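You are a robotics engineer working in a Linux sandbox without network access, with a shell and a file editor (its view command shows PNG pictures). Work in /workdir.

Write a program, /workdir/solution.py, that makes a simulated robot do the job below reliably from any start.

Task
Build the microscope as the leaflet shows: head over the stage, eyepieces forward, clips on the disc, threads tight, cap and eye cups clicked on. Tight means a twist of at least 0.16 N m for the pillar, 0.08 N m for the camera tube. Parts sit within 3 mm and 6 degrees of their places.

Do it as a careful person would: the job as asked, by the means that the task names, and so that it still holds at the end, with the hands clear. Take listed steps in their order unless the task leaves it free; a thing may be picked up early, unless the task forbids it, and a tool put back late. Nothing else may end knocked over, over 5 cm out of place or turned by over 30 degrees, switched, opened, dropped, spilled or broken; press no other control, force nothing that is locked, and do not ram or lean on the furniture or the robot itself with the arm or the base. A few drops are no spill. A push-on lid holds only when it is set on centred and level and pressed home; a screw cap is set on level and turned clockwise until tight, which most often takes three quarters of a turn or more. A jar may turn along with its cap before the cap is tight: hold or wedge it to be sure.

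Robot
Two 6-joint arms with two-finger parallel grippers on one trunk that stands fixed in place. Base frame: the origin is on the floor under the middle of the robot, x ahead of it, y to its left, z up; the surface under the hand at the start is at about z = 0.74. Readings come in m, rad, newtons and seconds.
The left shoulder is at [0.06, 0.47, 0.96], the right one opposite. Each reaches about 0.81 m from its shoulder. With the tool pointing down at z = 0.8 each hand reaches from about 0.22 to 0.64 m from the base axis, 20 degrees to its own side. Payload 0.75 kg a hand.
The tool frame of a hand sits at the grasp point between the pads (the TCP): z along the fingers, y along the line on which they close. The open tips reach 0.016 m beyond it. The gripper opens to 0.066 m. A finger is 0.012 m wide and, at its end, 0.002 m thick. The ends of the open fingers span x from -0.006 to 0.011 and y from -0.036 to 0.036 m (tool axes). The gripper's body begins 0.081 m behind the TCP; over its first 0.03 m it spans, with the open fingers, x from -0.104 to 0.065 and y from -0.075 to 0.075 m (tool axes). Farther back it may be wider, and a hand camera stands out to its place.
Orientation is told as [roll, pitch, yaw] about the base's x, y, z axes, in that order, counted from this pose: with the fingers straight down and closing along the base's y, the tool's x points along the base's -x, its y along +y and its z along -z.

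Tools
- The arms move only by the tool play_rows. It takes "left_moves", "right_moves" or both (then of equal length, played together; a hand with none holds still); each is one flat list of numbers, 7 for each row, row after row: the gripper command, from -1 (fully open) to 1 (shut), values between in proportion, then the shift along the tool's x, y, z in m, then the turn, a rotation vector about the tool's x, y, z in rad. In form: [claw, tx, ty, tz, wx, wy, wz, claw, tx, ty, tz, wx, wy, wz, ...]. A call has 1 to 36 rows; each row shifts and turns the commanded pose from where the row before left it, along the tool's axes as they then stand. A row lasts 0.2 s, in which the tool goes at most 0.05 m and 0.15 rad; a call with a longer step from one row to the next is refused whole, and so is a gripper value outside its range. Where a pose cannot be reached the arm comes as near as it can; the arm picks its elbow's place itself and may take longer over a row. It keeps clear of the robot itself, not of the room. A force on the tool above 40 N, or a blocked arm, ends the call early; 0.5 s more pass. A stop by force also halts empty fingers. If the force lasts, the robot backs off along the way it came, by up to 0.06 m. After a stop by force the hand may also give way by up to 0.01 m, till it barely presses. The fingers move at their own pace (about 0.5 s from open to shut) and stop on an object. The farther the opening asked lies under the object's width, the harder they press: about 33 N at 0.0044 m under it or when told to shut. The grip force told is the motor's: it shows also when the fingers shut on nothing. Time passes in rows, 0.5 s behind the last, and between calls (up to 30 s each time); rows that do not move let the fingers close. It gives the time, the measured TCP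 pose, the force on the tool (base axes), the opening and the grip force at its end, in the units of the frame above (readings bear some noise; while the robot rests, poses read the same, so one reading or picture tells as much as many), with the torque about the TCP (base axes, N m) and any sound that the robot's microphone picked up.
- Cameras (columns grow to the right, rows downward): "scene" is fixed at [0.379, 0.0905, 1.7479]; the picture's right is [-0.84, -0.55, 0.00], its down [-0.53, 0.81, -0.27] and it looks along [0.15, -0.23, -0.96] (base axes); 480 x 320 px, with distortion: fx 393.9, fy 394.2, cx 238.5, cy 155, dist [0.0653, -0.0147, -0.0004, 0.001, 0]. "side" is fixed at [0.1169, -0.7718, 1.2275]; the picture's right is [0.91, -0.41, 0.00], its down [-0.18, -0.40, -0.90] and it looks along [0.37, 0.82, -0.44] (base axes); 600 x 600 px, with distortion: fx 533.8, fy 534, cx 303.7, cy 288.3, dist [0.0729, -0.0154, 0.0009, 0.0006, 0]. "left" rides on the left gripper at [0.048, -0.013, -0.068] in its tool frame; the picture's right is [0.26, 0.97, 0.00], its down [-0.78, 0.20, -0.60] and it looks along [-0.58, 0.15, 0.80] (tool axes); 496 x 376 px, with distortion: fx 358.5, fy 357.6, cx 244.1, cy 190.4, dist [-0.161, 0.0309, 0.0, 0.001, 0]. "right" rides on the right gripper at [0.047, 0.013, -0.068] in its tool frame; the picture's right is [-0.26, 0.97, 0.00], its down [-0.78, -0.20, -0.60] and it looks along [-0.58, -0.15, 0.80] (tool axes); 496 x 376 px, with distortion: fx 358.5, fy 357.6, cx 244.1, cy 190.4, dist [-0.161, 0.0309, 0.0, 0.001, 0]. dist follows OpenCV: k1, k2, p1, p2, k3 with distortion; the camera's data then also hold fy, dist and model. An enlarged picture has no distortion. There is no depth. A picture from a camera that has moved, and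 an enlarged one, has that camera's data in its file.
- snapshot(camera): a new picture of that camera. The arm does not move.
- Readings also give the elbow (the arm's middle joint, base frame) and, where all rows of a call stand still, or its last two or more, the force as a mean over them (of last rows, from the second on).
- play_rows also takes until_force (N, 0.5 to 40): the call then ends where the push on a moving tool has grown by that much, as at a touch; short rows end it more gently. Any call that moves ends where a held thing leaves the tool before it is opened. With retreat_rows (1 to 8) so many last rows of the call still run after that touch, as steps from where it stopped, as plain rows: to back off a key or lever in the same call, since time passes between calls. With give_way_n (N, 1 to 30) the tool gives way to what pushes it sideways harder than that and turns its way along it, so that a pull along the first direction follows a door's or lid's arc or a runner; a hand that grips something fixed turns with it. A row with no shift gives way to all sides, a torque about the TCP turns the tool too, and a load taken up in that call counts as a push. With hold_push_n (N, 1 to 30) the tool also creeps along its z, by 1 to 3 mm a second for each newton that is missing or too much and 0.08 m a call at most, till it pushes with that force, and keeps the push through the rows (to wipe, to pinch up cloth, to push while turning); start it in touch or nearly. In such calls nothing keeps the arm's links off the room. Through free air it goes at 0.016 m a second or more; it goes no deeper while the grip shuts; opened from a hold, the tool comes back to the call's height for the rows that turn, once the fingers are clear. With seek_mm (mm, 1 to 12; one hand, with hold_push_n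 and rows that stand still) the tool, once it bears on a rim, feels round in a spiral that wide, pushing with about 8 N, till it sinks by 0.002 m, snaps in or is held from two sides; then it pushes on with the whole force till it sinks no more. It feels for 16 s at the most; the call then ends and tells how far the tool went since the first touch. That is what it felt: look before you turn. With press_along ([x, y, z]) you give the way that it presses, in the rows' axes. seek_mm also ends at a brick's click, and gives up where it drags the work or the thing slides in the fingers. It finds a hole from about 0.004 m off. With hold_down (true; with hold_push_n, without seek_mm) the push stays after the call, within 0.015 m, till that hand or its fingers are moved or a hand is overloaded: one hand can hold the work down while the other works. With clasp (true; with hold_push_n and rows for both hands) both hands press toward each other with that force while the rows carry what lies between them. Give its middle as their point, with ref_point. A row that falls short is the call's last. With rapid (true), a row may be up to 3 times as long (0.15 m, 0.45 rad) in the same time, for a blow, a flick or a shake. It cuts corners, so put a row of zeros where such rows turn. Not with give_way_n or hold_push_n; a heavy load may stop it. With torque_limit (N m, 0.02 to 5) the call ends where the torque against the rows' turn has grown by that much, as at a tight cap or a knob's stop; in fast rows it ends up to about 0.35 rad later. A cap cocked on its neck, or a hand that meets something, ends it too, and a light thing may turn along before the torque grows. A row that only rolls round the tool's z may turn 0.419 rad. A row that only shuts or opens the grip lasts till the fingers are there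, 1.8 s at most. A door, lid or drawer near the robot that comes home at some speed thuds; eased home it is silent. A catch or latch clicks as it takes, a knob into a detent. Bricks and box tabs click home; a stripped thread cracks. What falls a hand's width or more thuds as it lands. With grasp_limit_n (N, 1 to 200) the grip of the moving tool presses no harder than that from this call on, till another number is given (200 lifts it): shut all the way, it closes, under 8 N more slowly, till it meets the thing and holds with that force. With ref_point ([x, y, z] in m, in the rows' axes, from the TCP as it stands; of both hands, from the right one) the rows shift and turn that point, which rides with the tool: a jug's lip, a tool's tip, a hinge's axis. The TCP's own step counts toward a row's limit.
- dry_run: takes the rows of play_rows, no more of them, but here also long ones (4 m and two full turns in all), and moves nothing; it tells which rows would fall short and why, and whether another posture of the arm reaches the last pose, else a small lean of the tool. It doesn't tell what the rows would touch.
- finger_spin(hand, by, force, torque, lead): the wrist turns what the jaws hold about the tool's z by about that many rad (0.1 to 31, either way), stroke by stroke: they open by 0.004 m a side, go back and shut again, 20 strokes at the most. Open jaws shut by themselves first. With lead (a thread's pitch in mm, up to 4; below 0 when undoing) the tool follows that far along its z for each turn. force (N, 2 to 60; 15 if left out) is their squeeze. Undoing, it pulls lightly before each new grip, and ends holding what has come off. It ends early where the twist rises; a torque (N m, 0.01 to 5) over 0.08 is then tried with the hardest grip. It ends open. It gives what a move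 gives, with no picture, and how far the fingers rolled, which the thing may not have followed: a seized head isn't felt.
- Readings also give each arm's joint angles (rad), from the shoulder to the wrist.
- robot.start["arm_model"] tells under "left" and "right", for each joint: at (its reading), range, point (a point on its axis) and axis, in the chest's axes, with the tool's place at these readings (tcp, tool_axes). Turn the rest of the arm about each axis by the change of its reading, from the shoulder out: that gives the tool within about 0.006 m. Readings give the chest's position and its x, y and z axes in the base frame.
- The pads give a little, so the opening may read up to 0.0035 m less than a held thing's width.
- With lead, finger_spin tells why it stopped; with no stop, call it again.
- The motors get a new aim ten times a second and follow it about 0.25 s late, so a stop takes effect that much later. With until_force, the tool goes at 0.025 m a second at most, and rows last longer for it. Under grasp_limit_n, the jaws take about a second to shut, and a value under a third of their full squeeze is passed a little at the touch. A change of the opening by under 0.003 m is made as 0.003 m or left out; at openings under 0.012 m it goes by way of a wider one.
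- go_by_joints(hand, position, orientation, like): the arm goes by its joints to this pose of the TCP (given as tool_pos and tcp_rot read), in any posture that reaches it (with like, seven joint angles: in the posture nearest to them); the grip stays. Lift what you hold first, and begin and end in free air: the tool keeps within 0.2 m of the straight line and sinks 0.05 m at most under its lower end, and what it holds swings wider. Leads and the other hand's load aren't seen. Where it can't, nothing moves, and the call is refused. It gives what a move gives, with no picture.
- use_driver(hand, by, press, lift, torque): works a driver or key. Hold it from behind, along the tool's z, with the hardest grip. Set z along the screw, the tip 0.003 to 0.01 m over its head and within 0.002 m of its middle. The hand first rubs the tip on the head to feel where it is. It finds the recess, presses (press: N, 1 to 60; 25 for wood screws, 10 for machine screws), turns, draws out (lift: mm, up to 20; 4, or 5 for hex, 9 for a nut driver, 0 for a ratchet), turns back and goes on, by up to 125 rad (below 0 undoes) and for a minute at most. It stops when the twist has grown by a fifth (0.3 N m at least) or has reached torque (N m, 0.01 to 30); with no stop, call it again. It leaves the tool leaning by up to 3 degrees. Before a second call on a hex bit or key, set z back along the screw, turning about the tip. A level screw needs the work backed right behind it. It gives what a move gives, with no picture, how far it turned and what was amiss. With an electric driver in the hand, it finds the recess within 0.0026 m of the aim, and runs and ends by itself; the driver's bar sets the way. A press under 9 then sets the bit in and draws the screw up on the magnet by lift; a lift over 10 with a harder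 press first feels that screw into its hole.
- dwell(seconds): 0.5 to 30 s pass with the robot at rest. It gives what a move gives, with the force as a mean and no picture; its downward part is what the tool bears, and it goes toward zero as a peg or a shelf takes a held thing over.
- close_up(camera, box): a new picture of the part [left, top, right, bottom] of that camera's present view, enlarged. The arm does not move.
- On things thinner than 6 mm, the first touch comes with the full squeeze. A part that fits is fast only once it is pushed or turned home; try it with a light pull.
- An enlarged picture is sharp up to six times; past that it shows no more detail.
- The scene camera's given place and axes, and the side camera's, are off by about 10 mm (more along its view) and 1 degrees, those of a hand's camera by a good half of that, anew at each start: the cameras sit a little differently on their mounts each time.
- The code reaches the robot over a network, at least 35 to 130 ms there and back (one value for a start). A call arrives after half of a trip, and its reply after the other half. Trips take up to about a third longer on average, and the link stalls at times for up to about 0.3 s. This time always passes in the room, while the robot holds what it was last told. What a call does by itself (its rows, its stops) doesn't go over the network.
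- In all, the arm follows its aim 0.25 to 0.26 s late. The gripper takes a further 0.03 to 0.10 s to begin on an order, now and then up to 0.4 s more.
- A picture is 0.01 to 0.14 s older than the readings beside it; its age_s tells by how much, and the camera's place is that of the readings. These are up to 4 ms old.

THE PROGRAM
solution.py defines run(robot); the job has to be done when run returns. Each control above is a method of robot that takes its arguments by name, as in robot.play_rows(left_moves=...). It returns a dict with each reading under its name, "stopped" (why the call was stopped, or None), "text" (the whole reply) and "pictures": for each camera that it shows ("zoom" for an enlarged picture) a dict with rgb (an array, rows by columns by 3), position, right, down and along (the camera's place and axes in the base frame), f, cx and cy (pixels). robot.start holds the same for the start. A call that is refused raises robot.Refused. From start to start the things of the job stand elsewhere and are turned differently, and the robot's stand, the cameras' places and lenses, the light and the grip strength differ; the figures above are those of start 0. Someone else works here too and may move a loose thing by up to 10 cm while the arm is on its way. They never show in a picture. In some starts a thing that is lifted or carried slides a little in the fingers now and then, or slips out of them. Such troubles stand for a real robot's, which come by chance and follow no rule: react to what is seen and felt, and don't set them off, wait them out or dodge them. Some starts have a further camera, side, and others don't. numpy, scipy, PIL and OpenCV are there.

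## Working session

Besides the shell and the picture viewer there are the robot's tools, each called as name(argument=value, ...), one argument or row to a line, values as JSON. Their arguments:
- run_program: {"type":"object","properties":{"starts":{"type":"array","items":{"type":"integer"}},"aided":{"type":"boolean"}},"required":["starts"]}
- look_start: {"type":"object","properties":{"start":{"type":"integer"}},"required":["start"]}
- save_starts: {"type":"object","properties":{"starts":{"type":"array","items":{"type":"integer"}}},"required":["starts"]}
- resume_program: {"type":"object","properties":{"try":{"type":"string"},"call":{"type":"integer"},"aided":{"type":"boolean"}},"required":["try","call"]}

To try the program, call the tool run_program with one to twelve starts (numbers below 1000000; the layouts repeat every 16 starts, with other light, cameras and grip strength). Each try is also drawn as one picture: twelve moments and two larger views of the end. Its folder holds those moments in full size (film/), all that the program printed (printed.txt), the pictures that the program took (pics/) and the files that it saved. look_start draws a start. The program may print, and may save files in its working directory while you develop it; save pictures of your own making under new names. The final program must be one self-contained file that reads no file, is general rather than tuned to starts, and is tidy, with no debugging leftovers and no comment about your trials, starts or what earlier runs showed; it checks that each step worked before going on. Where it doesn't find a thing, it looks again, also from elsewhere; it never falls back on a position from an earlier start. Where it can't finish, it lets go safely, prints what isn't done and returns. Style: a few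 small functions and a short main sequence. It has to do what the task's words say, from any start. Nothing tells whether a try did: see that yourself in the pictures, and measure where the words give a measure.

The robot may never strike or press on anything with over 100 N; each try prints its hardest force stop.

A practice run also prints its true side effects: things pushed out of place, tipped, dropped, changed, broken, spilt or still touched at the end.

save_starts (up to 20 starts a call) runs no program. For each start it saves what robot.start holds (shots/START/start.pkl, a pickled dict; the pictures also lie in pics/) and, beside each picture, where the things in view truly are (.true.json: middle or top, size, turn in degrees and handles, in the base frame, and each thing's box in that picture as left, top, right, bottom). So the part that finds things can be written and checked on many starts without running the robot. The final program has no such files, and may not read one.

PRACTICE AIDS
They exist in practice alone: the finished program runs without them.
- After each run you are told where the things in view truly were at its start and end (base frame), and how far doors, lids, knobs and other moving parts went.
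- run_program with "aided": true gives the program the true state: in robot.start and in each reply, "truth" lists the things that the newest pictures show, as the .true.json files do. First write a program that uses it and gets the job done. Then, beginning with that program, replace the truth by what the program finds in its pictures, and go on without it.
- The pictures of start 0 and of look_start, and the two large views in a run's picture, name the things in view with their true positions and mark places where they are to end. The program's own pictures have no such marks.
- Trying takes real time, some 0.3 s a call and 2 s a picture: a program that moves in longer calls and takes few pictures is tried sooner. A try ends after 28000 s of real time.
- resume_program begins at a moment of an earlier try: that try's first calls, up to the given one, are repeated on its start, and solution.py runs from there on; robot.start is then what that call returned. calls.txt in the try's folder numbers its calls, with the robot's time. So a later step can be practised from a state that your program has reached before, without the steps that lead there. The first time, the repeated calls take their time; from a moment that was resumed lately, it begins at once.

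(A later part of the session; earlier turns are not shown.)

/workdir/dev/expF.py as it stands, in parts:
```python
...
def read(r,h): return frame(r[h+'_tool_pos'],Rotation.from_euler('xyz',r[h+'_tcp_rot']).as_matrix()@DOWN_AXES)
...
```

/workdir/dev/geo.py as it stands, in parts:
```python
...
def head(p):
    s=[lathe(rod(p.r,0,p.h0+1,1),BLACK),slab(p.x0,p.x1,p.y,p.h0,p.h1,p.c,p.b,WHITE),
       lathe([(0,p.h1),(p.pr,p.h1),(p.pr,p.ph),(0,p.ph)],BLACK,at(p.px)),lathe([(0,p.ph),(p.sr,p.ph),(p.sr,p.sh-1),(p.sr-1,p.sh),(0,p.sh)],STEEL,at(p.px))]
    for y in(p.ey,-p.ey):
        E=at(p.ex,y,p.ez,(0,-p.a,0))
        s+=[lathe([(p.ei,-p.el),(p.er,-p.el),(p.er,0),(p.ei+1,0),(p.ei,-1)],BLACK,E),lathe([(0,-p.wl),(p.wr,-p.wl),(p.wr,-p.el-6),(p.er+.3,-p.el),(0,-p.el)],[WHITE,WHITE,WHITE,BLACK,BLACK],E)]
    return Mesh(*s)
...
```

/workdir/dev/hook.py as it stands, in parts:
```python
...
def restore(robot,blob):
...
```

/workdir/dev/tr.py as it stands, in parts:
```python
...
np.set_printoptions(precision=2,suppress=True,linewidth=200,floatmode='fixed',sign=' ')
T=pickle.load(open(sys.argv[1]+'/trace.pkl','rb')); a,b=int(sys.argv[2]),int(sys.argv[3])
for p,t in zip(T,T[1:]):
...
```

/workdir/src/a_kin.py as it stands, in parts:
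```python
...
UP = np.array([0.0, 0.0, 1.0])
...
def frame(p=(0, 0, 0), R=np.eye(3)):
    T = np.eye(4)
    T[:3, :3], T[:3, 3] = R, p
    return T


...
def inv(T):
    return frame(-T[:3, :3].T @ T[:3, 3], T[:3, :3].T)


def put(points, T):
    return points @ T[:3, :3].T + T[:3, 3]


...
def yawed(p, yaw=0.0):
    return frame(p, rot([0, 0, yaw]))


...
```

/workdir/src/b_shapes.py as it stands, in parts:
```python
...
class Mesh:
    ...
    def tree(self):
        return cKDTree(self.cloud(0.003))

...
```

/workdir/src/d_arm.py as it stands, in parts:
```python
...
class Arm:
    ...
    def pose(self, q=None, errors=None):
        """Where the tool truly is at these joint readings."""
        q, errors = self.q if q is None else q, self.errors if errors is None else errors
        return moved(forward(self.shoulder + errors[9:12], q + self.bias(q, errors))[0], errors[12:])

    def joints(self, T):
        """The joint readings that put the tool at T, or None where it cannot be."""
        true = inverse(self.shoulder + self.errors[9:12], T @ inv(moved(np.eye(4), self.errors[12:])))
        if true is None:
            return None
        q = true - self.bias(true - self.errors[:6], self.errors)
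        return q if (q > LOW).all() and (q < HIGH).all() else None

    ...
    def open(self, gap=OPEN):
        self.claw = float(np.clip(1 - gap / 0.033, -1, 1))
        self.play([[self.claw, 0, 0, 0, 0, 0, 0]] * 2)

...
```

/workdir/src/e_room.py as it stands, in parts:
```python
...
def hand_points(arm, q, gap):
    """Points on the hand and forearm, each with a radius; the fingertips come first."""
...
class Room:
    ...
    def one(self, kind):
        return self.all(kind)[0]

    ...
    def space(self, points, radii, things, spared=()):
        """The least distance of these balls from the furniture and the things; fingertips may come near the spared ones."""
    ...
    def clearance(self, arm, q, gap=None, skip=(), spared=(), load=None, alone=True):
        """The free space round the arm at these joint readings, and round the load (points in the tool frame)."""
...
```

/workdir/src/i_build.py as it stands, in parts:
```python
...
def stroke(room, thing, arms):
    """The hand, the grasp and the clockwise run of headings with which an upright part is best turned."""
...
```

```bash
cd /workdir; cat src/i_build.py; echo ------; cat dev/m9.py; echo -----; cat dev/hook.py; echo ----; cat dev/util.py; echo ----; cat dev/mk.sh; cat dev/lg.sh
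```

```text
# ---------------------------------------------------------------- the steps of the leaflet

class Step:
    """A part's seat on its target (mm), how deep it goes in, the push that it may take and what holds it there."""

    def __init__(self, name, kind, target, seat, depth, force, swings=False, clicks=False, thread=0):
        self.name, self.kind, self.target, self.seat = name, kind, target, frame(seat[:3, 3] / 1000, seat[:3, :3])
        self.depth, self.force, self.swings, self.clicks, self.thread = depth / 1000, force, swings, clicks, thread / 1000
        self.spread = [0.003, 0.003, 0.002] + ([0.004, 0.004, 0.01] if target.kind in ("base", "pillar") else [0.02, 0.02, 0.03])
        self.thing, self.done = None, False

    def place(self):
        return self.target.T @ self.seat


def leaflet(room):
    base, pillar, arm, head, tube = map(room.one, ("base", "pillar", "arm", "head", "tube"))
    yield Step("stage disc", "disc", base, at(-28, 0, 22), 3, 3)
    for name, side in (("left", 1), ("right", -1)):
        yield Step(name + " stage clip", "clip", base, at(-28, 54 * side, 23, (0, 0, -90 * side)), 8, 5)
    yield Step("pillar", "pillar", base, at(71.8, 0, 27), 12, 5, thread=5)
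    yield Step("stop collar", "collar", pillar, at(z=85), 86, 6)
    yield Step("focus arm", "arm", pillar, at(z=99), 72, 11, swings=True)
    yield Step("pillar cap", "cap", pillar, at(z=171), 7, 11, clicks=True)
    yield Step("head", "head", arm, at(-100, 0, -28), 46, 10, swings=True)
    yield Step("camera tube", "tube", head, at(15.8, 0, 90.5), 9, 4, thread=4)
    yield Step("camera", "camera", tube, at(z=24), 20, 8)
    for name, side in (("left", 1), ("right", -1)):
        yield Step(name + " eyepiece", "eyepiece", head, ocular(side) @ at(z=-19), 19, 8)
    for name, eyepiece in zip(("left", "right"), [thing for thing in head.riders if thing.kind == "eyepiece"]):
        yield Step(name + " eye cup", "cup", eyepiece, at(z=35), 8, 25, clicks=True)


def find_target(room, arm, step, view):
    if locate(room, arm, step.target, view, step.spread, 0.008) < 0.3:
        raise Trouble(f"the {step.target.kind} is not where it was")


def fetch(room, step):
    """Takes a part for this step, by way of a spot on the table where need be; gives the arm and the seat as it is to be entered."""
    thing = step.thing
    poses = spins(step.place(), GRIPS[thing.kind].headings is None)
    if step.swings:
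        poses = [step.place() @ yawed((0, 0, 0), a) for a in np.radians(range(-48, 49, 8))]
    goal = Station(room, thing, poses, step.depth + 0.028, [step.target], swing=step.place() if step.swings else None)
    for _ in range(4):
        way, station = plan(room, thing, goal)
        room.park(room.other(way.arm))
        if station is goal and thing.kind == "head":
            find_target(room, way.arm, step, go_and_look(room, way.arm, step.target))
        pick(room, way.arm, thing, way.grasp)
        if station is goal:
            return way.arm, inv(step.target.T) @ goal.rate(way)[1]
        set_down(room, way.arm, station.rate(way)[1])
    raise Trouble(f"no hand can bring the {thing.kind} to its place")


def enter(room, arm, step, seat):
    """Brings the held part in line with its seat, by sight, and lowers it till it is held up."""
    target, top = step.target, step.depth
    goal = lambda rise: target.T @ seat @ frame(rise * UP) @ inv(arm.hold)
    if step.kind != "head":
        room.travel(arm, best_sight(room, arm, goal(top + 0.01), target, put(top * UP, target.T @ seat)), 0.02)
        view = arm.look()
        check_hold(room, arm, view, hold_spread(arm))
        find_target(room, arm, step, view)
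    axis = (target.T @ seat)[:3, 2]
    height = lambda: (arm.pose() - goal(0))[:3, 3] @ axis
    come_down(room, arm, goal(top), -axis, 0.015)
    for tries in range(5):
        arm.feed(goal(top), arm.hold[:3, 3], 0.008)
        view = arm.look()
        if check_hold(room, arm, view, hold_spread(arm)) < 0.3:
            raise Trouble(f"the {step.kind} is not in the hand")
        locate(room, arm, target, view, np.minimum(step.spread, [0.001] * 3 + [0.003] * 2 + [0.005]), 0.002)
        miss, heard = arm.feed(goal(top), arm.hold[:3, 3]), arm.sounds
        if np.linalg.norm(np.cross(miss, axis)) < 0.0012 + 0.0002 * tries:
            arm.drive(-axis, height() - step.thread + 0.001 + 0.003 * step.clicks, step.force, goal(0), 6)
            if arm.sounds > heard or height() - step.thread < 0.002 + 0.003 * step.clicks + 0.04 * step.depth:
                return
            arm.line(shifted(arm.pose(), (top - height()) * axis), pace=0.005)
        arm.run_up(goal(top), -axis, 0.015)
    raise Trouble(f"the {step.kind} does not go in")


def swing(arm, final):
    """Turns the held part about its seat."""
    T = arm.pose() @ arm.hold
    turn = twist(np.eye(4), inv(T) @ final) * [1, 1, 0, 1, 1, 1]
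    arm.line(*[moved(T, turn * share) @ inv(arm.hold) for share in np.linspace(0, 1, 8)[1:]])


def offset(room, arm, step):
    """Looks at the part on its target; gives its shift and turn from the seat."""
    thing, view = step.thing, arm.look()
    locate(room, arm, step.target, view, np.minimum(step.spread, 0.002 + 0.01 * (np.arange(6) > 2)), 0.004)
    turn = 1e-4 if GRIPS[thing.kind].headings is None else 0.1
    left = np.clip((inv(step.place()) @ thing.T)[2, 3], 0, step.depth)
    thing.T = step.place() @ frame(left * UP)
    guesses = [step.place() @ frame(rise * UP) for rise in np.linspace(0, step.depth, 4)]
    if locate(room, arm, thing, view, [0.0015, 0.0015, 0.003, 0.03, 0.03, turn], 0.004, guesses) < 0.3:
        raise Trouble(f"the {step.kind} is not on its seat")
    return twist(np.eye(4), inv(step.place()) @ thing.T)


def press(room, step):
    """Pushes a part home with the shut fingertips."""
    thing, options = step.thing, []
    top = thing.mesh.v[:, 2].max() * UP
    for arm, tilt, heading, roll in itertools.product(room.arms, np.radians(range(0, 60, 10)), ANY_WAY, (0, np.pi)):
        touch = tool(top, heading, tilt, roll) @ frame([-0.005 * np.cos(roll) * (tilt > 0), 0, -0.016])
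        postures = [arm.joints(thing.T @ frame(rise * UP) @ touch) for rise in (-0.008, 0.03)]
        if max(map(strain, postures)) < 5:
            options.append((max(map(strain, postures)) + (tilt + 0.63 * np.cos(roll)) ** 2 + tilt ** 2, arm, touch, postures))
    for _, arm, touch, postures in sorted(options, key=lambda option: option[0]):
        if min(room.clearance(arm, q, 0, [thing, step.target]) for q in postures) > 0.006:
            break
    else:
        raise Trouble(f"no hand can press the {thing.kind}")
    room.park(room.other(arm))
    arm.open(0.002)
    room.travel(arm, postures[1], 0.02)
    locate(room, arm, thing, arm.look(), [0.003] * 3 + [0.01, 0.01, 1e-4], 0.008)
    axis = thing.T[:3, 2]
    arm.run_up(thing.T @ touch, -axis, 0.012)
    arm.feed(thing.T @ touch, 0.016 * UP, 0.001)
    arm.drive(-axis, 0.016, 30)
    arm.line(shifted(arm.pose(), 0.03 * axis), pace=0.008)
    arm.open()
    arm.line(arm.pose() @ frame(-0.02 * UP))
    return arm


def stroke(room, thing, arms):
    """The hand, the grasp and the clockwise run of headings with which an upright part is best turned."""
    grip, options = TWISTS[thing.kind], []
    for arm, point, tilt, roll in itertools.product(arms, grip.points, grip.tilts, (0, np.pi)):
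        grasp, run = tool(point, 0, tilt, roll) @ frame(-0.008 * UP), []
        for a in np.arctan2(*(thing.T[:3, 3] - arm.shoulder)[1::-1]) + np.radians(range(120, -121, -8)):
            postures = [arm.joints(yawed(thing.T[:3, 3], a) @ grasp @ frame(-back * UP)) for back in (0, 0.06)]
            if max(map(strain, postures)) > 4 or min(room.clearance(arm, q, grip.opening, spared=[thing, thing.parent], alone=len(arms) > 1)
                                                     for q in postures) < 0.004:
                run = []
                continue
            run = (run[-8:] if run and abs(postures[0] - run[-1][1]).max() < 0.45 else []) + [(a, postures[0])]
            options.append((len(run) + 2 * tilt - max(strain(q) for _, q in run), arm, grasp, [a for a, _ in run]))
    if not options or len(max(options, key=lambda option: option[0])[3]) < 4:
        raise Trouble(f"no hand can turn the {thing.kind}")
    return max(options, key=lambda option: option[0])[1:]


def reach_round(room, arm, thing, grasp, heading):
    mark = thing if thing.kind == "head" else thing.parent
    spread = [0.004, 0.004, 0.002] + ([0.02, 0.02, 0.06] if mark.kind == "head" else [0.004, 0.004, 0.02])
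    reach_for(room, arm, thing, inv(thing.T) @ yawed(thing.T[:3, 3], heading) @ grasp, TWISTS[thing.kind], mark, spread)


def let_go(arm):
    arm.open(min(OPEN, arm.gap + 0.018))
    arm.line(arm.pose() @ frame(-0.06 * UP), pace=0.008)


def screw(room, step, arms):
    """Turns a part down its thread, stroke by stroke, till the twist has risen and the fingers slip on it."""
    thing, grip = step.thing, TWISTS[step.kind]
    arm, grasp, run = stroke(room, thing, arms)
    hand, middle = lambda a: yawed(thing.T[:3, 3], a) @ grasp, len(run) // 2
    log('screw',arm.name,np.degrees(run[::len(run)-1]),np.degrees(np.arccos(-grasp[2,2])),grasp[2,0]>0)
    if len(arms) > 1:
        room.park(room.other(arm))
    reach_round(room, arm, thing, grasp, run[middle])
    twists, tight = [], 0
    while tight < 2 and len(twists) * (run[0] - run[-1]) < 10 * np.pi:
        arm.line(*map(hand, run[middle::-1]), pace=0.03)
        close_on(arm, thing, grip)
        arm.line(*map(hand, run[1:]), pace=0.03)
        twists.append((arm.torque + np.cross((arm.pose() - thing.T)[:3, 3], arm.force))[2])
        tight = tight + 1 if len(twists) > 4 and twists[-1] > np.median(twists) + 0.09 else 0
        log('stroke',len(twists),'%.2f'%twists[-1],tw(twist(arm.pose(),hand(run[-1])))[:3],arm.force,mm(arm.gap)); len(twists)>15 and show(room,step.kind,step.target.kind)
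        arm.open(grip.opening)
        arm.line(*map(hand, run[:middle - 1:-1]), pace=0.03)
        locate(room, arm, step.target, arm.look(), np.minimum(step.spread, 0.003) * [1, 1, 0.3, 1, 1, 15], 0.006)
    let_go(arm)
    thing.T = step.place()
    if tight < 2:
        raise Trouble(f"the {step.kind} did not get tight")
    return arm


def screw_on_head(room, step):
    """Screws with the nearer hand while the other one keeps the head from turning along."""
    head = step.target
    turner, holder = sorted(room.arms, key=lambda arm: np.linalg.norm(head.T[:3, 3] - arm.shoulder))
    room.park(turner)
    _, grasp, run = stroke(room, head, [holder])
    log('holder',holder.name,np.degrees(run[::len(run)-1]),np.degrees(np.arccos(-grasp[2,2])),grasp[2,0]>0)
    reach_round(room, holder, head, grasp, np.median(run))
    close_on(holder, head, TWISTS["head"])
    room.park(screw(room, step, [turner]))
    let_go(holder)
    return holder


def over_stage(room):
    """The head's proper pose."""
    return room.one("base").T @ frame((-0.0282, 0, 0.098))


def straighten(room):
    """Turns the head and the focus arm till the head stands over the stage with its eyepieces forward."""
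    base, bracket, head = map(room.one, ("base", "arm", "head"))
    arm, grasp, run = stroke(room, head, room.arms)
    for tries in range(6):
        view = go_and_look(room, arm, head, base)
        for thing, spread in ((base, [0.004, 0.004, 0.002, 0.004, 0.004, 0.02]), (head, [0.003, 0.006, 0.002, 0.02, 0.02, 0.1])):
            if locate(room, arm, thing, view, spread) < 0.4:
                raise Trouble(f"the {thing.kind} is not where it was")
        miss = twist(np.eye(4), inv(over_stage(room)) @ head.T)
        bracket.T = frame(bracket.T[:3, 3], base.T[:3, :3] @ rot(-miss[1] / 0.1 * UP))
        log('ASKEW',tw(miss),arm.name,np.degrees(run[::len(run)-1]),np.degrees(np.arccos(-grasp[2,2])),grasp[2,0]>0); show(room,'base','arm','head')
        if abs(miss[1]) < 0.0008 + 0.0002 * tries and abs(miss[5]) < 0.018 + 0.004 * tries:
            return
        turn = np.clip(-miss[5], run[-1] - run[0], run[0] - run[-1])
        reach_round(room, arm, head, grasp, np.median(run) - turn / 2)
        close_on(arm, head, TWISTS["head"])
        hold = inv(arm.pose()) @ shifted(head.T, arm.pose()[:3, 1] * ((arm.pose() - head.T)[:3, 3] @ arm.pose()[:3, 1]))
        goal = frame(head.T[:3, 3] - miss[1] * base.T[:3, 1], rot(turn * UP) @ head.T[:3, :3]) @ inv(hold)
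        for _ in range(2):
            arm.line(goal, pace=0.004); log(' left',tw(twist(arm.pose(),goal)),arm.force)
        head.move_to(arm.pose() @ hold)
        let_go(arm)
    raise Trouble("the head does not stay over the stage")
------
def refind(room,thing):
    c=[true_pose(t)[1] for t in truth(room) if NAME[t['name']]==thing.kind]
    if c: thing.T=min(c,key=lambda T:np.linalg.norm((T-thing.T)[:3,3]))
def check(room,arm,step):
    try: log('OFFSET',tw(offset(room,arm,step)))
    except Trouble as e: log('TROUBLE',e); step.thing.T=step.place()
    show(room,step.kind,step.target.kind,*['arm','head']*(step.kind in('camera','eyepiece','cup')))
def place(room,step):
    log('==== STEP',step.name)
    step.thing=next(t for t in room.all(step.kind) if t.parent is None)
    for k in range(3):
        try:
            heard=sum(a.sounds for a in room.arms); arm,seat=fetch(room,step); enter(room,arm,step,seat); break
        except Trouble as e:
            log('TROUBLE',e)
            for x in room.arms:
                if x.held:
                    if 'left the tool' not in (x.reply['stopped'] or ''): raise
                    x.held=None
                if abs(x.q-room.home(x)).max()>.1: x.open(); x.line(x.pose()@frame(-.04*UP))
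            for x in room.arms: room.park(x)
            refind(room,step.thing)
    else: raise Trouble('gave up')
    if step.swings: swing(arm,over_stage(room) if step.kind=='head' else step.place())
    release(room,arm); step.thing.join(step.target); check(room,arm,step); checkpoint(room,step.name.replace(' ','_'))
    if step.kind=='cap' and heard==sum(a.sounds for a in room.arms):
        check(room,press(room,step),step); checkpoint(room,'cap_pressed')
    if step.kind=='head': straighten(room); checkpoint(room,'straight')
    if step.thread:
        try: arm=screw(room,step,room.arms) if step.kind=='pillar' else screw_on_head(room,step)
        except Trouble as e: log('TROUBLE',e)
        show(room,step.kind,step.target.kind,'arm'); checkpoint(room,step.kind+'_screwed')
def main(robot):
    room=begin(robot)
    for step in leaflet(room):
        if sum(t.kind==step.kind for t in step.target.riders)<1+step.name.startswith('right') or step.kind=='cup' and not step.target.riders: place(room,step)
    straighten(room); checkpoint(room,'end')
    for a in room.arms: room.park(a)
-----


# ---- dev hooks
import re,pickle,time,base64,zlib
np.set_printoptions(precision=2,suppress=True,linewidth=200)
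NAME={'microscope base':'base','stage disc':'disc','stage clip':'clip','stop collar':'collar','focus arm':'arm','microscope head':'head','eyepiece':'eyepiece','microscope camera':'camera','pillar':'pillar','pillar cap':'cap','eye cup':'cup','camera tube':'tube','eyepiece rest':'rest'}
def true_pose(t):
    k=NAME[t['name']]; yaw=np.radians(t['yaw']+(0 if k=='clip' else 90)); R=rot([0,0,yaw])
    off={'clip':-0.0155,'arm':0.056,'head':0.0114}.get(k,0)
    p=np.array(t['centre'])+R@[off,0,0]; p[2]=t['foot_top_z'][0]
    return k,frame(p,R)
def true_things(truth):
    B=[true_pose(t) for t in truth if t['name'] in NAME]
    for k,T in list(B):
        if k in('camera','pillar'): U=T.copy(); U[2,3]=0.74; B.append(({'camera':'cradle','pillar':'foot'}[k],U))
    return [Thing(k,T) for k,T in B]
class DEV: calls=0; n=0; fits=[]; log=None; clock=0; truth=None
def log(*a):
    if DEV.log is None: DEV.log=open('log.txt','w')
    print('[%d %.0fs]'%(DEV.calls,DEV.clock),*a,file=DEV.log,flush=True)
def mm(d): return np.round(np.array(d)*1000,1)
def tw(d): return np.round(np.array(d)*[1e3,1e3,1e3,57.3,57.3,57.3],1)
class Spy:
    Refused=None
    def __init__(s,r): s.r=r; s.start=r.start; s.Refused=r.Refused
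    def __getattr__(s,k):
        f=getattr(s.r,k)
        def g(**kw):
            r=f(**kw); DEV.calls+=1; DEV.clock=r.get('clock',DEV.clock)
            if r.get('truth'): DEV.truth=r['truth']
            if r['stopped']: log('STOPPED',k,r['stopped'])
            for l in r['text'].split('\n'):
                if not re.match(r'(clock|(left|right)_[a-z_ ]+|chest [a-z]+):|.*joints allow|stops so far|stopped in',l) and k in('play_rows','dwell','finger_spin'): log('TEXT',l[:200])
            return r
        return g
def draw(view,scene,others=(),k=1,gam=0.6):
    im=cv2.resize((255*(view.rgb[:,:,::-1]/255.)**gam).astype(np.uint8),None,fx=k,fy=k,interpolation=cv2.INTER_CUBIC)
    for i,(m,T) in enumerate(scene):
        P=outline(view,m,T,[*scene,*others],500)[0]
        for u,v in (view.pixels(put(P,T))+0.5)*k-0.5:
            u,v=int(round(u)),int(round(v)); im[v:v+k,u:u+k]=[(0,0,255),(0,255,0),(255,0,255),(255,255,0)][i%4]
    return im
def kind_of(m): return next((k for k,v in SHAPES.items() if v is m),'fingers')
_fit=fit
def fit(view,mesh,T,prior,spread,others=(),reaches=(8,6,4,3,2,2,1.5,1.5)):
    U,q=_fit(view,mesh,T,prior,spread,others,reaches)
    if not hasattr(view,'id') or view.owner!=id(view): view.id=DEV.n; DEV.n+=1; view.owner=id(view); view.fits={}; view.call=DEV.calls; DEV.fits.append(view)
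    k=kind_of(mesh); view.fits[k]=(mesh,U,q,others,prior,spread)
    return U,q
_search=search
def search(view,mesh,starts,spread,others,span):
    old=getattr(view,'best',{}).get(kind_of(mesh)); T,q=_search(view,mesh,starts,spread,others,span)
    new=(mesh,T,q,others,starts[0],spread); view.best=getattr(view,'best',{})
    view.fits[kind_of(mesh)]=view.best[kind_of(mesh)]=new if old is None or q>old[2]+.08 else old
    return T,q
def dump():
    out=[]
    for v in DEV.fits:
        im=draw(v,[f[:2] for f in v.fits.values()],list(v.fits.values())[0][3])
        cv2.putText(im,'%d c%d '%(v.id,v.call)+' '.join('%s %.2f'%(k,f[2]) for k,f in v.fits.items()),(3,12),0,0.45,(0,255,255),1)
        cv2.imwrite('v%03d.jpg'%v.id,im,[1,92])
        out.append(dict(id=v.id,call=v.call,rgb=cv2.imencode('.png',v.rgb)[1],T=v.T,f=v.f,c=v.centre,fits={k:(f[1],f[2],[(kind_of(m),T,m.v if kind_of(m)=='fingers' else None) for m,T in f[3]],f[4],f[5]) for k,f in v.fits.items()}))
    pickle.dump(out,open('views.pkl','wb'))
def checkpoint(room,name):
    idx=lambda t:None if t is None else room.things.index(t)
    st=dict(calls=DEV.calls,edges=(room.right_edge,room.left_edge),things=[(t.kind,t.T,idx(t.parent),{k:v for k,v in t.__dict__.items() if k not in('kind','T','mesh','parent','riders')}) for t in room.things],
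        arms=[({k:v for k,v in a.__dict__.items() if k not in('robot','held','reply','last_view')},idx(a.held)) for a in room.arms])
    pickle.dump(st,open('cp_%s.pkl'%name,'wb')); log('CHECKPOINT',name,'call',DEV.calls)
def restore(robot,blob):
    st=pickle.loads(zlib.decompress(base64.b64decode(blob))); room=Room.__new__(Room); room.robot=robot; DEV.calls=st['calls']; room.right_edge,room.left_edge=st['edges']
    room.things=[Thing(k,T) for k,T,p,d in st['things']]
    for t,(k,T,p,d) in zip(room.things,st['things']):
        t.__dict__.update(d)
        if p is not None: t.join(room.things[p])
    room.arms=[]
    for d,h in st['arms']:
        a=Arm.__new__(Arm); a.__dict__.update(d); a.robot=robot; a.reply=dict(clock=0,stopped=None); a.last_view=View(dict(right=[1,0,0],down=[0,1,0],along=[0,0,1],position=[0,0,0],f=310,cx=247.5,cy=187,rgb=np.zeros((375,496,3),np.uint8))); a.held=None if h is None else room.things[h]; room.arms.append(a)
    return room
def truth(room):
    "fresh truth from the scene and side cameras"
    out={}
    for c in('scene','side'):
        if c in CAMS:
            for t in room.robot.snapshot(camera=c).get('truth',[]):
                if t['name'] in NAME: out.setdefault(next((k for k in out if k[0]==NAME[t['name']] and np.linalg.norm(np.subtract(k[1],t['centre']))<.004),(NAME[t['name']],tuple(t['centre']))),t)
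    return list(out.values())
CAMS=('scene','side')
def run(robot):
    robot=Spy(robot)
    try: main(robot)
    except Exception as e:
        import traceback; log('CRASH',traceback.format_exc()); print('CRASH',repr(e))
    finally: dump()
_plan=plan
def way_text(way,*Ts):
    g=way.grasp; qs=[way.arm.joints(T@g) for T in Ts]
    return '%s%d%s h%d '%(way.arm.name[0].upper(),round(np.degrees(np.arccos(-g[2,2]))),'^' if g[2,0]>.01 else '',np.degrees(np.arctan2(g[1,2],g[0,2])) if g[2,2]>-.999 else 999)+' '.join(str(np.degrees(q).round().astype(int)) for q in qs)
def plan(room,thing,goal):
    t=time.process_time(); way,st=_plan(room,thing,goal)
    log('plan',thing.kind,'direct' if st is goal else 'SPOT',way_text(way,thing.T,st.rate(way)[1]),'cost %.1f cpu %.1f'%(st.rate(way)[0],time.process_time()-t))
    return way,st
----
_locate=locate
def locate(room,arm,thing,view,*a):
    T=thing.T.copy(); q=_locate(room,arm,thing,view,*a); log(' locate',thing.kind,'v%d q%.2f'%(view.id,q),tw(twist(T,thing.T)),'at',mm(thing.T[:3,3])); return q
_ch=check_hold
def check_hold(room,arm,view,spread):
    T=arm.pose()@arm.hold; q=_ch(room,arm,view,spread); log(' hold',arm.held.kind,'v%d q%.2f'%(view.id,q),tw(twist(T,arm.pose()@arm.hold)),'gap',mm(arm.gap)); return q
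_feed=Arm.feed
def feed(s,goal,*a,**k):
    c=DEV.calls; r=_feed(s,goal,*a,**k); log(' feed',DEV.calls-c,'miss',mm(r),tw(twist(s.pose(),goal))[3:],'F',s.force); return r
Arm.feed=feed
_drive=Arm.drive
def drive(s,direction,depth,force,*a,**k):
    c=DEV.calls; T=s.pose(); h=s.sounds; r=_drive(s,direction,depth,force,*a,**k); log(' drive',DEV.calls-c,'of',mm(depth),force,'N got',mm(r),tw(twist(T,s.pose())),'F',s.force,'CLICK'*(s.sounds>h)); return r
Arm.drive=drive
def show(room,*kinds):
    for t in truth(room):
        if NAME[t['name']] in kinds:
            k,T=true_pose(t); log('  TRUE',k,mm(T[:3,3]),'yaw',(t['yaw']+90),'tilt',t['tilt'],'z',t['foot_top_z'])
def peek(room,p,tag,half=60):
    if 'side' not in CAMS: return
    s=room.side; d=np.array(p)-s['position']; z=d@s['along']; u=s['cx']+s['f']*(d@s['right'])/z; v=s['cy']+s['f']*(d@s['down'])/z
    im=room.robot.close_up(camera='side',box=[int(a) for a in(u-half,v-half,u+half,v+half)])['pictures']['zoom']['rgb']
    cv2.imwrite('p%04d_%s.jpg'%(DEV.calls,tag),im[:,:,::-1])
def begin(robot,both=True):
    global CAMS
    if BLOB: room=restore(robot,BLOB); room.side=robot.snapshot(camera='side')['pictures']['side']; return room
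    CAMS=[c for c in CAMS if c in robot.start['pictures']]
    room=Room(robot); room.side=robot.start['pictures'].get('side')
    for a in room.arms: a.jump(room.home(a))
    room.things=true_things(truth(room)); log([t.kind for t in room.things])
    if not room.all('rest'):
        e=sorted(room.all('eyepiece')+room.all('clip'),key=lambda t:t.T[1,3]); d=(e[-1].T-e[0].T)[:3,3]; T=yawed((*e[0].T[:2,3],.74),np.arctan2(-d[0],d[1]))@frame((0,.079,0)); room.things.append(Thing('rest',T))
    room.left_edge=max(.18,room.one('head').T[1,3]+.055); room.right_edge=min(t.T[1,3] for t in room.things)
    for a in room.arms[::-1]:
        calibrate(room,a); log('errors',np.degrees(a.errors[:9]),mm(a.errors[9:12]),tw(a.errors[12:]))
        if a.name=='left': room.park(a)
    checkpoint(room,'cal'); return room
def M(x=0,y=0,z=0,yaw=0): return yawed(np.array([x,y,z])/1000,np.radians(yaw))
_ru=Arm.run_up
def run_up(s,goal,direction,distance,*a):
    r=_ru(s,goal,direction,distance,*a); log(' run_up off',mm(s.pose()[:3,3]-(goal[:3,3]-distance*s.course[0])),'F',s.force); return r
Arm.run_up=run_up
_route=route
def route(*a):
    t=time.process_time(); r=_route(*a); t=time.process_time()-t
    if t>4: log(' route',len(r),'cpu %.1f'%t)
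    return r
TRACE=[]
_play=Arm.play
def play(s,rows,**o):
    r=_play(s,rows,**o); TRACE.append((DEV.calls,DEV.clock,s.name,len(rows),inverse(s.shoulder,s.aim,s.q),s.q,s.pose(),s.force,s.torque,s.gap,s.held and s.held.kind)); return r
Arm.play=play
_dump=dump
def dump(): _dump(); pickle.dump(TRACE,open('trace.pkl','wb'))
----
#!/bin/bash
# mk.sh main.py [checkpoint.pkl]
cd /workdir; cat src/*.py dev/hook.py dev/util.py > solution.py
if [ -n "$2" ]; then python - "$2" >> solution.py <<'P'
import sys,base64,zlib,pickle
b=open(sys.argv[1],'rb').read(); print('BLOB=%r'%base64.b64encode(zlib.compress(b))); print('call',pickle.loads(b)['calls'],file=sys.stderr)
P
else echo 'BLOB=None' >> solution.py; fi
cat dev/$1 >> solution.py; python -m py_compile solution.py
#!/bin/bash
# lg.sh run [from-pattern] : condensed log
f=$(ls -d /workdir/runs/$1* | head -1)/log.txt
sed -n "/${2:-.}/,\$p" $f | grep -v "run_up off\|^ *File\|^    \|CHECKPOINT" | sed 's/  */ /g; s/\[ /[/g' | cut -c1-${3:-150}
```

```bash
cd /workdir; bash dev/mk.sh m9.py runs/037_start13/cp_cap_pressed.pkl; ls runs | tail -8
```

```text
036_start5
037_start0
037_start13
037_start5
038_start13
039_start13
040_start13
041_start13call 742
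```

resume_program(
  try="037_start13",
  call=742,
  aided=true,
)

```text
start 13: the program ran to its end; ended at 1102 s after 107 calls; force stops 0; side effects: none; picture: runs/042_start13/film.png
truly, at the start (base frame, m): microscope base middle [0.514, -0.059, 0.759], turned -91.0 degrees; stage disc middle [0.239, 0.054, 0.744], turned -94.0 degrees; stage clip middle [0.333, 0.083, 0.759], turned 175.0 degrees; stage clip middle [0.329, 0.037, 0.759], turned 175.0 degrees; stop collar middle [0.261, -0.069, 0.747], turned -98.0 degrees; focus arm middle [0.522, -0.216, 0.766], turned -75.0 degrees; microscope head middle [0.501, 0.11, 0.8], turned -92.0 degrees; eyepiece middle [0.339, -0.022, 0.765], turned -95.0 degrees; eyepiece middle [0.334, -0.082, 0.765], turned -95.0 degrees; microscope camera middle [0.664, -0.142, 0.767], turned -91.0 degrees; pillar middle [0.631, 0.097, 0.837], turned -104.0 degrees; pillar cap middle [0.248, -0.126, 0.748], turned -68.0 degrees; eye cup middle [0.255, -0.213, 0.748], turned -103.0 degrees; eye cup middle [0.378, -0.261, 0.748], turned -85.0 degrees; camera tube middle [0.351, -0.167, 0.762], turned -75.0 degrees; eyepiece rest middle [0.341, -0.002, 0.748], turned -95.0 degrees
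truly, at the end (base frame, m): microscope base middle [0.501, -0.067, 0.759], turned -96.0 degrees; stage disc middle [0.473, -0.064, 0.766], turned -172.0 degrees; stage clip middle [0.477, -0.024, 0.774], turned -96.0 degrees; stage clip middle [0.469, -0.104, 0.774], turned 86.0 degrees; stop collar middle [0.573, -0.074, 0.859], turned 129.0 degrees; focus arm middle [0.517, -0.067, 0.891], turned -96.0 degrees; microscope head middle [0.463, -0.062, 0.895], turned -96.0 degrees; eyepiece middle [0.34, -0.021, 0.765], turned -95.0 degrees; eyepiece middle [0.334, -0.08, 0.765], turned -95.0 degrees; microscope camera middle [0.664, -0.142, 0.767], turned -91.0 degrees; pillar middle [0.573, -0.074, 0.856], turned -110.0 degrees; pillar cap middle [0.573, -0.074, 0.946], turned 143.0 degrees; eye cup middle [0.255, -0.213, 0.748], turned -103.0 degrees; eye cup middle [0.378, -0.261, 0.748], turned -85.0 degrees; camera tube middle [0.351, -0.167, 0.762], turned -75.0 degrees; eyepiece rest middle [0.342, 0.0, 0.748], turned -95.0 degrees
CRASH Trouble('no free way for the right arm')
```

```bash
cd /workdir; sed 's/  */ /g' runs/042_start13/log.txt | cut -c1-170 | grep -v "run_up off"
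```

```text
[743 0s] ==== STEP head
[743 0s] plan head SPOT L15^ h0 [-43 59 51 15 58 138] [-71 54 61 16 74 50] cost 0.7 cpu 7.8
[748 974s] locate head v0 q0.62 [-0.2 0.3 0.3 -0. -0. 0.4] at [512.2 109.9 740.3]
[750 976s] locate head v1 q0.61 [ 0.3 0.1 0.5 -0. 0. -0.1] at [512.6 110. 740.8]
[759 984s] feed 8 miss [ 0.5 -0.4 -0. ] [-0.2 -0.1 -0.1] F [-3.5 2.9 1. ]
[763 990s] hold head v2 q0.65 [ 0.1 -0.6 0.2 -0.3 -0.1 0.6] gap 57.7
[766 998s] hold head v3 q0.67 [ 0.2 0. 0. -0. -0.1 0. ] gap 57.7
[771 1004s] feed 4 miss [-0.5 -0.1 -1.2] [-0.3 -0.1 -0.1] F [ 0.6 -2. 1.7]
[776 1008s] drive 5 of 8.0 2 N got 0.0 [-0.3 -0.1 0.3 0. -0.1 -0.1] F [-1.6 2.3 1.7] 
[778 1011s] plan head direct R20 h0 [68 47 75 -3 36 13] [46 47 55 -4 56 14] cost 1.2 cpu 4.5
[781 1027s] locate arm v4 q0.73 [-0.5 -0.4 -0.7 -0.1 -0.3 -0.8] at [573.3 -73.7 865.6]
[784 1031s] locate head v5 q0.74 [-1.8 -1.5 -1.4 -0. -0.2 -0.3] at [269.6 22.7 738.6]
[786 1034s] locate head v6 q0.71 [ 0.2 0.3 -0.1 0. -0.1 -0.1] at [269.8 23.1 738.5]
[795 1041s] feed 8 miss [-0.3 -0.6 0.5] [0.3 0.1 0.2] F [-1.4 -4.7 -0.1]
[798 1046s] hold head v7 q0.66 [-0.7 -1.8 -0.2 -0.2 -0.2 0. ] gap 57.7
[802 1054s] feed 2 miss [ 2.9 -0.7 -7.8] [ 0.4 -0. 0.4] F [ 0.5 -0.4 -3.4]
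[803 1054s] hold head v8 q0.66 [-0. -0.1 -0. -0. -0. 0. ] gap 57.7
[803 1054s] locate arm v8 q0.00 [0. 0. 0. 0. 0. 0.] at [573.3 -73.7 865.6]
[809 1060s] feed 6 miss [0.3 1.2 1.6] [ 0.7 -0.2 0.4] F [-1.5 -1.3 -5.2]
[810 1062s] feed 0 miss [ 5.2 1.2 -2.3] [ 1.1 -0.6 0.5] F [ 2.1 3.8 -4.8]
[811 1062s] hold head v9 q0.66 [ 0. -0. -0. 0. -0. 0.] gap 57.7
[811 1062s] locate arm v9 q0.00 [0. 0. 0. 0. 0. 0.] at [573.3 -73.7 865.6]
[822 1073s] feed 11 miss [0.1 0.7 0.1] [ 0.6 -0.1 0.4] F [ 1.8 2.3 -3.4]
[838 1086s] drive 16 of 46.8 10 N got 46.9 [ -1.1 0.9 -46.9 0.7 -0.1 0.3] F [-2. 0.1 3.6] 
[842 1093s] locate arm v10 q0.88 [-0.4 0.2 -0.2 -0.2 0. 0.3] at [572.9 -73.5 865.4]
[842 1093s] locate head v10 q0.74 [ 0.6 -0.6 -0.7 0.2 -0.4 0.8] at [474.7 -62.3 836. ]
[842 1093s] OFFSET [ 0.6 -0.5 0.3 0.2 -0.4 0.8]
[844 1093s] TRUE arm [572.7 -72.9 863. ] yaw -6.0 tilt 1 z [0.863, 0.918]
[844 1093s] TRUE head [474.3 -63.2 835. ] yaw -6.0 tilt 1 z [0.835, 0.956]
[844 1093s] CHECKPOINT head call 844
[846 1100s] locate base v11 q0.85 [ 0.4 -1.8 -0.2 0. -0. -0.1] at [501.3 -66.9 739.2]
[846 1100s] locate head v11 q0.77 [-0.4 1.4 0.7 -0. 0.1 0.1] at [474.7 -62.7 836.5]
[846 1100s] ASKEW [ 1.4 1.5 -0.7 0.1 -1.3 -0.6] right [ 36.53 -27.47] 75.0 False
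[848 1100s] TRUE base [501. -67. 740.] yaw -6.0 tilt 0 z [0.74, 0.779]
[848 1100s] TRUE arm [572.7 -72.9 863. ] yaw -6.0 tilt 1 z [0.863, 0.918]
[848 1100s] TRUE head [474.3 -63.2 835. ] yaw -6.0 tilt 1 z [0.835, 0.956]
[849 1102s] CRASH Traceback (most recent call last):
 File "solution.py", line 1471, in run
 try: main(robot)
 ~~~~^^^^^^^
 File "solution.py", line 1573, in main
 if sum(t.kind==step.kind for t in step.target.riders)<1+step.name.startswith('right') or step.kind=='cup' and not step.target.riders: place(room,step)
 ~~~~~^^^^^^^^^^^
 File "solution.py", line 1565, in place
 if step.kind=='head': straighten(room); checkpoint(room,'straight')
 ~~~~~~~~~~^^^^^^
 File "solution.py", line 1373, in straighten
 reach_round(room, arm, head, grasp, np.median(run) - turn / 2)
 ~~~~~~~~~~~^^^^^^^^^^^^^^^^^^^^^^^^^^^^^^^^^^^^^^^^^^^^^^^^^^^
 File "solution.py", line 1304, in reach_round
 reach_for(room, arm, thing, inv(thing.T) @ yawed(thing.T[:3, 3], heading) @ grasp, TWISTS[thing.kind], mark, spread)
 ~~~~~~~~~^^^^^^^^^^^^^^^^^^^^^^^^^^^^^^^^^^^^^^^^^^^^^^^^^^^^^^^^^^^^^^^^^^^^^^^^^^^^^^^^^^^^^^^^^^^^^^^^^^^^^^^^^^^
 File "solution.py", line 1054, in reach_for
 room.travel(arm, arm.joints(back(0.06)))
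 ~~~~~~~~~~~^^^^^^^^^^^^^^^^^^^^^^^^^^^^^
 File "solution.py", line 757, in travel
 arm.sweep(*route(arm.q, goal, waypoints(arm, arm.q), waypoints(arm, goal), passable, arm.name))
 ~~~~~^^^^^^^^^^^^^^^^^^^^^^^^^^^^^^^^^^^^^^^^^^^^^^^^^^^^^^^^^^^^^^^^^^^^^^^^^^^^^^
 File "solution.py", line 1527, in route
 t=time.process_time(); r=_route(*a); t=time.process_time()-t
 ~~~~~~^^^^
 File "solution.py", line 691, in route
 raise Trouble(f"no free way for the {name} arm")
<run_path>.Trouble: no free way for the right arm
```

```bash
cd /workdir; cat dev/lib.py; cat dev/cover.py; cat dev/t.py; cat dev/ed.py
```

```text
import glob,sys
exec(''.join(open(f).read() for f in sorted(glob.glob('/workdir/src/*.py')))+open('/workdir/dev/hook.py').read())
exec(open('dev/lib.py').read())
import json
class Fake:
    def __init__(s,n): s.start=pickle.load(open('shots/%d/start.pkl'%n,'rb'))
def M(x=0,y=0,z=0,yaw=0): return yawed(np.array([x,y,z])/1000,np.radians(yaw))
def setup(n):
    room=Room(Fake(n)); tr={}
    for f in glob.glob('shots/%d/pics/*.true.json'%n):
        j=json.load(open(f)); j=j if isinstance(j,list) else j.get('things',j.get('truth'))
        for t in j:
            if t['name'] in NAME: tr[(t['name'],tuple(t['centre']))]=t
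    room.things=true_things(tr.values())
    for a in room.arms: a.q=room.home(a); a.reading=a.pose()
    return room
def steps(room):
    o=room.one; base=o('base'); L=[('disc',base,M(-28,0,22),.003),('clip',base,M(-28,54,23,-90),.008),('clip',base,M(-28,-54,23,90),.008),('pillar',base,M(71.8,0,27),.012),
      ('collar','pillar',M(0,0,85),.086),('arm','pillar',M(0,0,99),.072),('cap','pillar',M(0,0,171),.007),('head','arm',M(-100,0,-28),.046),('tube','head',M(15.8,0,90.5),.009),('camera','tube',M(0,0,24),.02)]
    for s in (1,-1):
        U=ocular(s).copy(); U[:3,3]/=1000; L.append(('eyepiece','head',U@M(0,0,-19),.019))
    L+=[('cup','eyepiece',M(0,0,35),.008)]*2
    return L
if __name__=='__main__':
  for n in map(int,sys.argv[1:]):
    room=setup(n); out=[]; t0=time.time()
    for kind,target,seat,depth in steps(room):
        c=[t for t in room.all(kind) if t.parent is None]
        if not c: out.append(kind+':missing'); continue
        thing=c[0]
        if isinstance(target,str):
            target=[t for t in room.all(target) if not(kind=='cup' and t.riders)]
            if not target: continue
            target=target[0]
        goal=Station(room,thing,spins(target.T@seat,GRIPS[kind].headings is None),depth+.028,[target])
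        if kind in('arm','head'): goal=Station(room,thing,[target.T@seat@M(yaw=a) for a in range(-48,49,8)],depth+.028,[target],swing=target.T@seat)
        txt=kind[:3]+':'
        try:
          for k in range(3):
            way,st=_plan(room,thing,goal); e=st.rate(way)[1]; qs=way.arm.joints(thing.T@way.grasp),way.arm.joints(e@way.grasp)
            txt+=way_text(way).split()[0]+('f' if abs(qs[0][3])>1.8 else '')+('F' if abs(qs[1][3])>1.8 else '')
            if st is goal: txt+='(%.1f)'%st.rate(way)[0]; break
            txt+='>'; thing.T=e
        except Trouble: txt+='NONE'
        out.append(txt)
        thing.move_to(target.T@seat); thing.join(target)
    print(n,' '.join(out),'%.0fs'%(time.time()-t0),flush=True)
exec(open('dev/cover.py').read().split("if __name__")[0])
def log(*a): pass
def load_cp(p): return restore(None,base64.b64encode(zlib.compress(open(p,'rb').read())))
room=load_cp('runs/041_start13/cp_head.pkl'); head=room.one('head')
def sweep(s,*st): print(len(st),[np.degrees(q).round().astype(int).tolist() for q in st],'%.1fs'%(time.time()-t)); s.q=st[-1]; s.reading=s.pose()
Arm.sweep=sweep
for arm in room.arms:
    _,g,run=stroke(room,head,[arm])
    for q in [*itertools.islice(sights(room,arm,head.T[:3,3],.2,.3,.03),2)]:
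        for goal in (q,arm.joints(yawed(head.T[:3,3],np.median(run))@g@frame(-.06*UP)),room.home(arm)): t=time.time(); room.travel(arm,goal)
def sub(p,a,b):
    s=open(p).read(); assert s.count(a)==1,(p,a,s.count(a)); open(p,'w').write(s.replace(a,b))
def between(p,a,b,new):
    s=open(p).read(); i=s.index(a); j=s.index(b,i) if b else len(s); open(p,'w').write(s[:i]+new+s[j:])
```

```bash
cd /workdir; cat > dev/off.py <<'E'
exec(open('/workdir/dev/cover.py').read().split("if __name__")[0])
def log(*a): pass
def load_cp(p): return restore(None,base64.b64encode(zlib.compress(open(p,'rb').read())))
def load_trace(r): return pickle.load(open(glob.glob('/workdir/runs/%s*'%r)[0]+'/trace.pkl','rb'))
deg=lambda q:np.degrees(q).round().astype(int).tolist()
def who(room,arm,q,gap=None):
    pts,rad=hand_points(arm,q,arm.gap if gap is None else gap)
    out={t.kind:round(1000*(t.mesh.tree.query(put(pts,inv(t.T)))[0]-rad).min()) for t in room.things}
    out['furn']=round(1000*room.space(pts,rad,[]))
    return {k:v for k,v in sorted(out.items(),key=lambda kv:kv[1])[:4]}
E
cat > dev/t.py <<'E'
exec(open('dev/off.py').read())
room=load_cp('runs/042_start13/cp_head.pkl'); head=room.one('head'); tr=load_trace('042')
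arm=room.arms[0]; arm.q=tr[-1][5]; arm.reading=arm.pose(); arm.gap=.066
print(deg(arm.q),who(room,arm,arm.q))
_,g,run=stroke(room,head,room.arms)
for b in (0,.03,.06,.1,.15):
    q=arm.joints(yawed(head.T[:3,3],np.median(run))@g@frame(-b*UP)); print(b,deg(q),who(room,arm,q))
t=time.time()
for k in range(100): room.clearance(arm,q,alone=False)
print((time.time()-t)*10,'ms')
E
python dev/t.py
```

```text
[47, 32, 65, 12, 65, 54] {'head': 40, 'furn': 60, 'arm': 105, 'cap': 150}
0 [61, 55, 86, -103, 55, 139] {'arm': 4, 'head': 9, 'eyepiece': 29, 'furn': 33}
0.03 [64, 52, 90, -101, 58, 140] {'arm': 10, 'head': 15, 'eyepiece': 21, 'furn': 28}
0.06 [68, 49, 94, -99, 60, 141] {'arm': 27, 'furn': 27, 'eyepiece': 29, 'head': 30}
0.1 [73, 46, 98, -95, 63, 141] {'furn': 20, 'eyepiece': 50, 'head': 53, 'arm': 61}
0.15 [80, 42, 101, -90, 67, 141] {'furn': 24, 'head': 89, 'eyepiece': 91, 'tube': 103}
1.0927462577819824 ms
```

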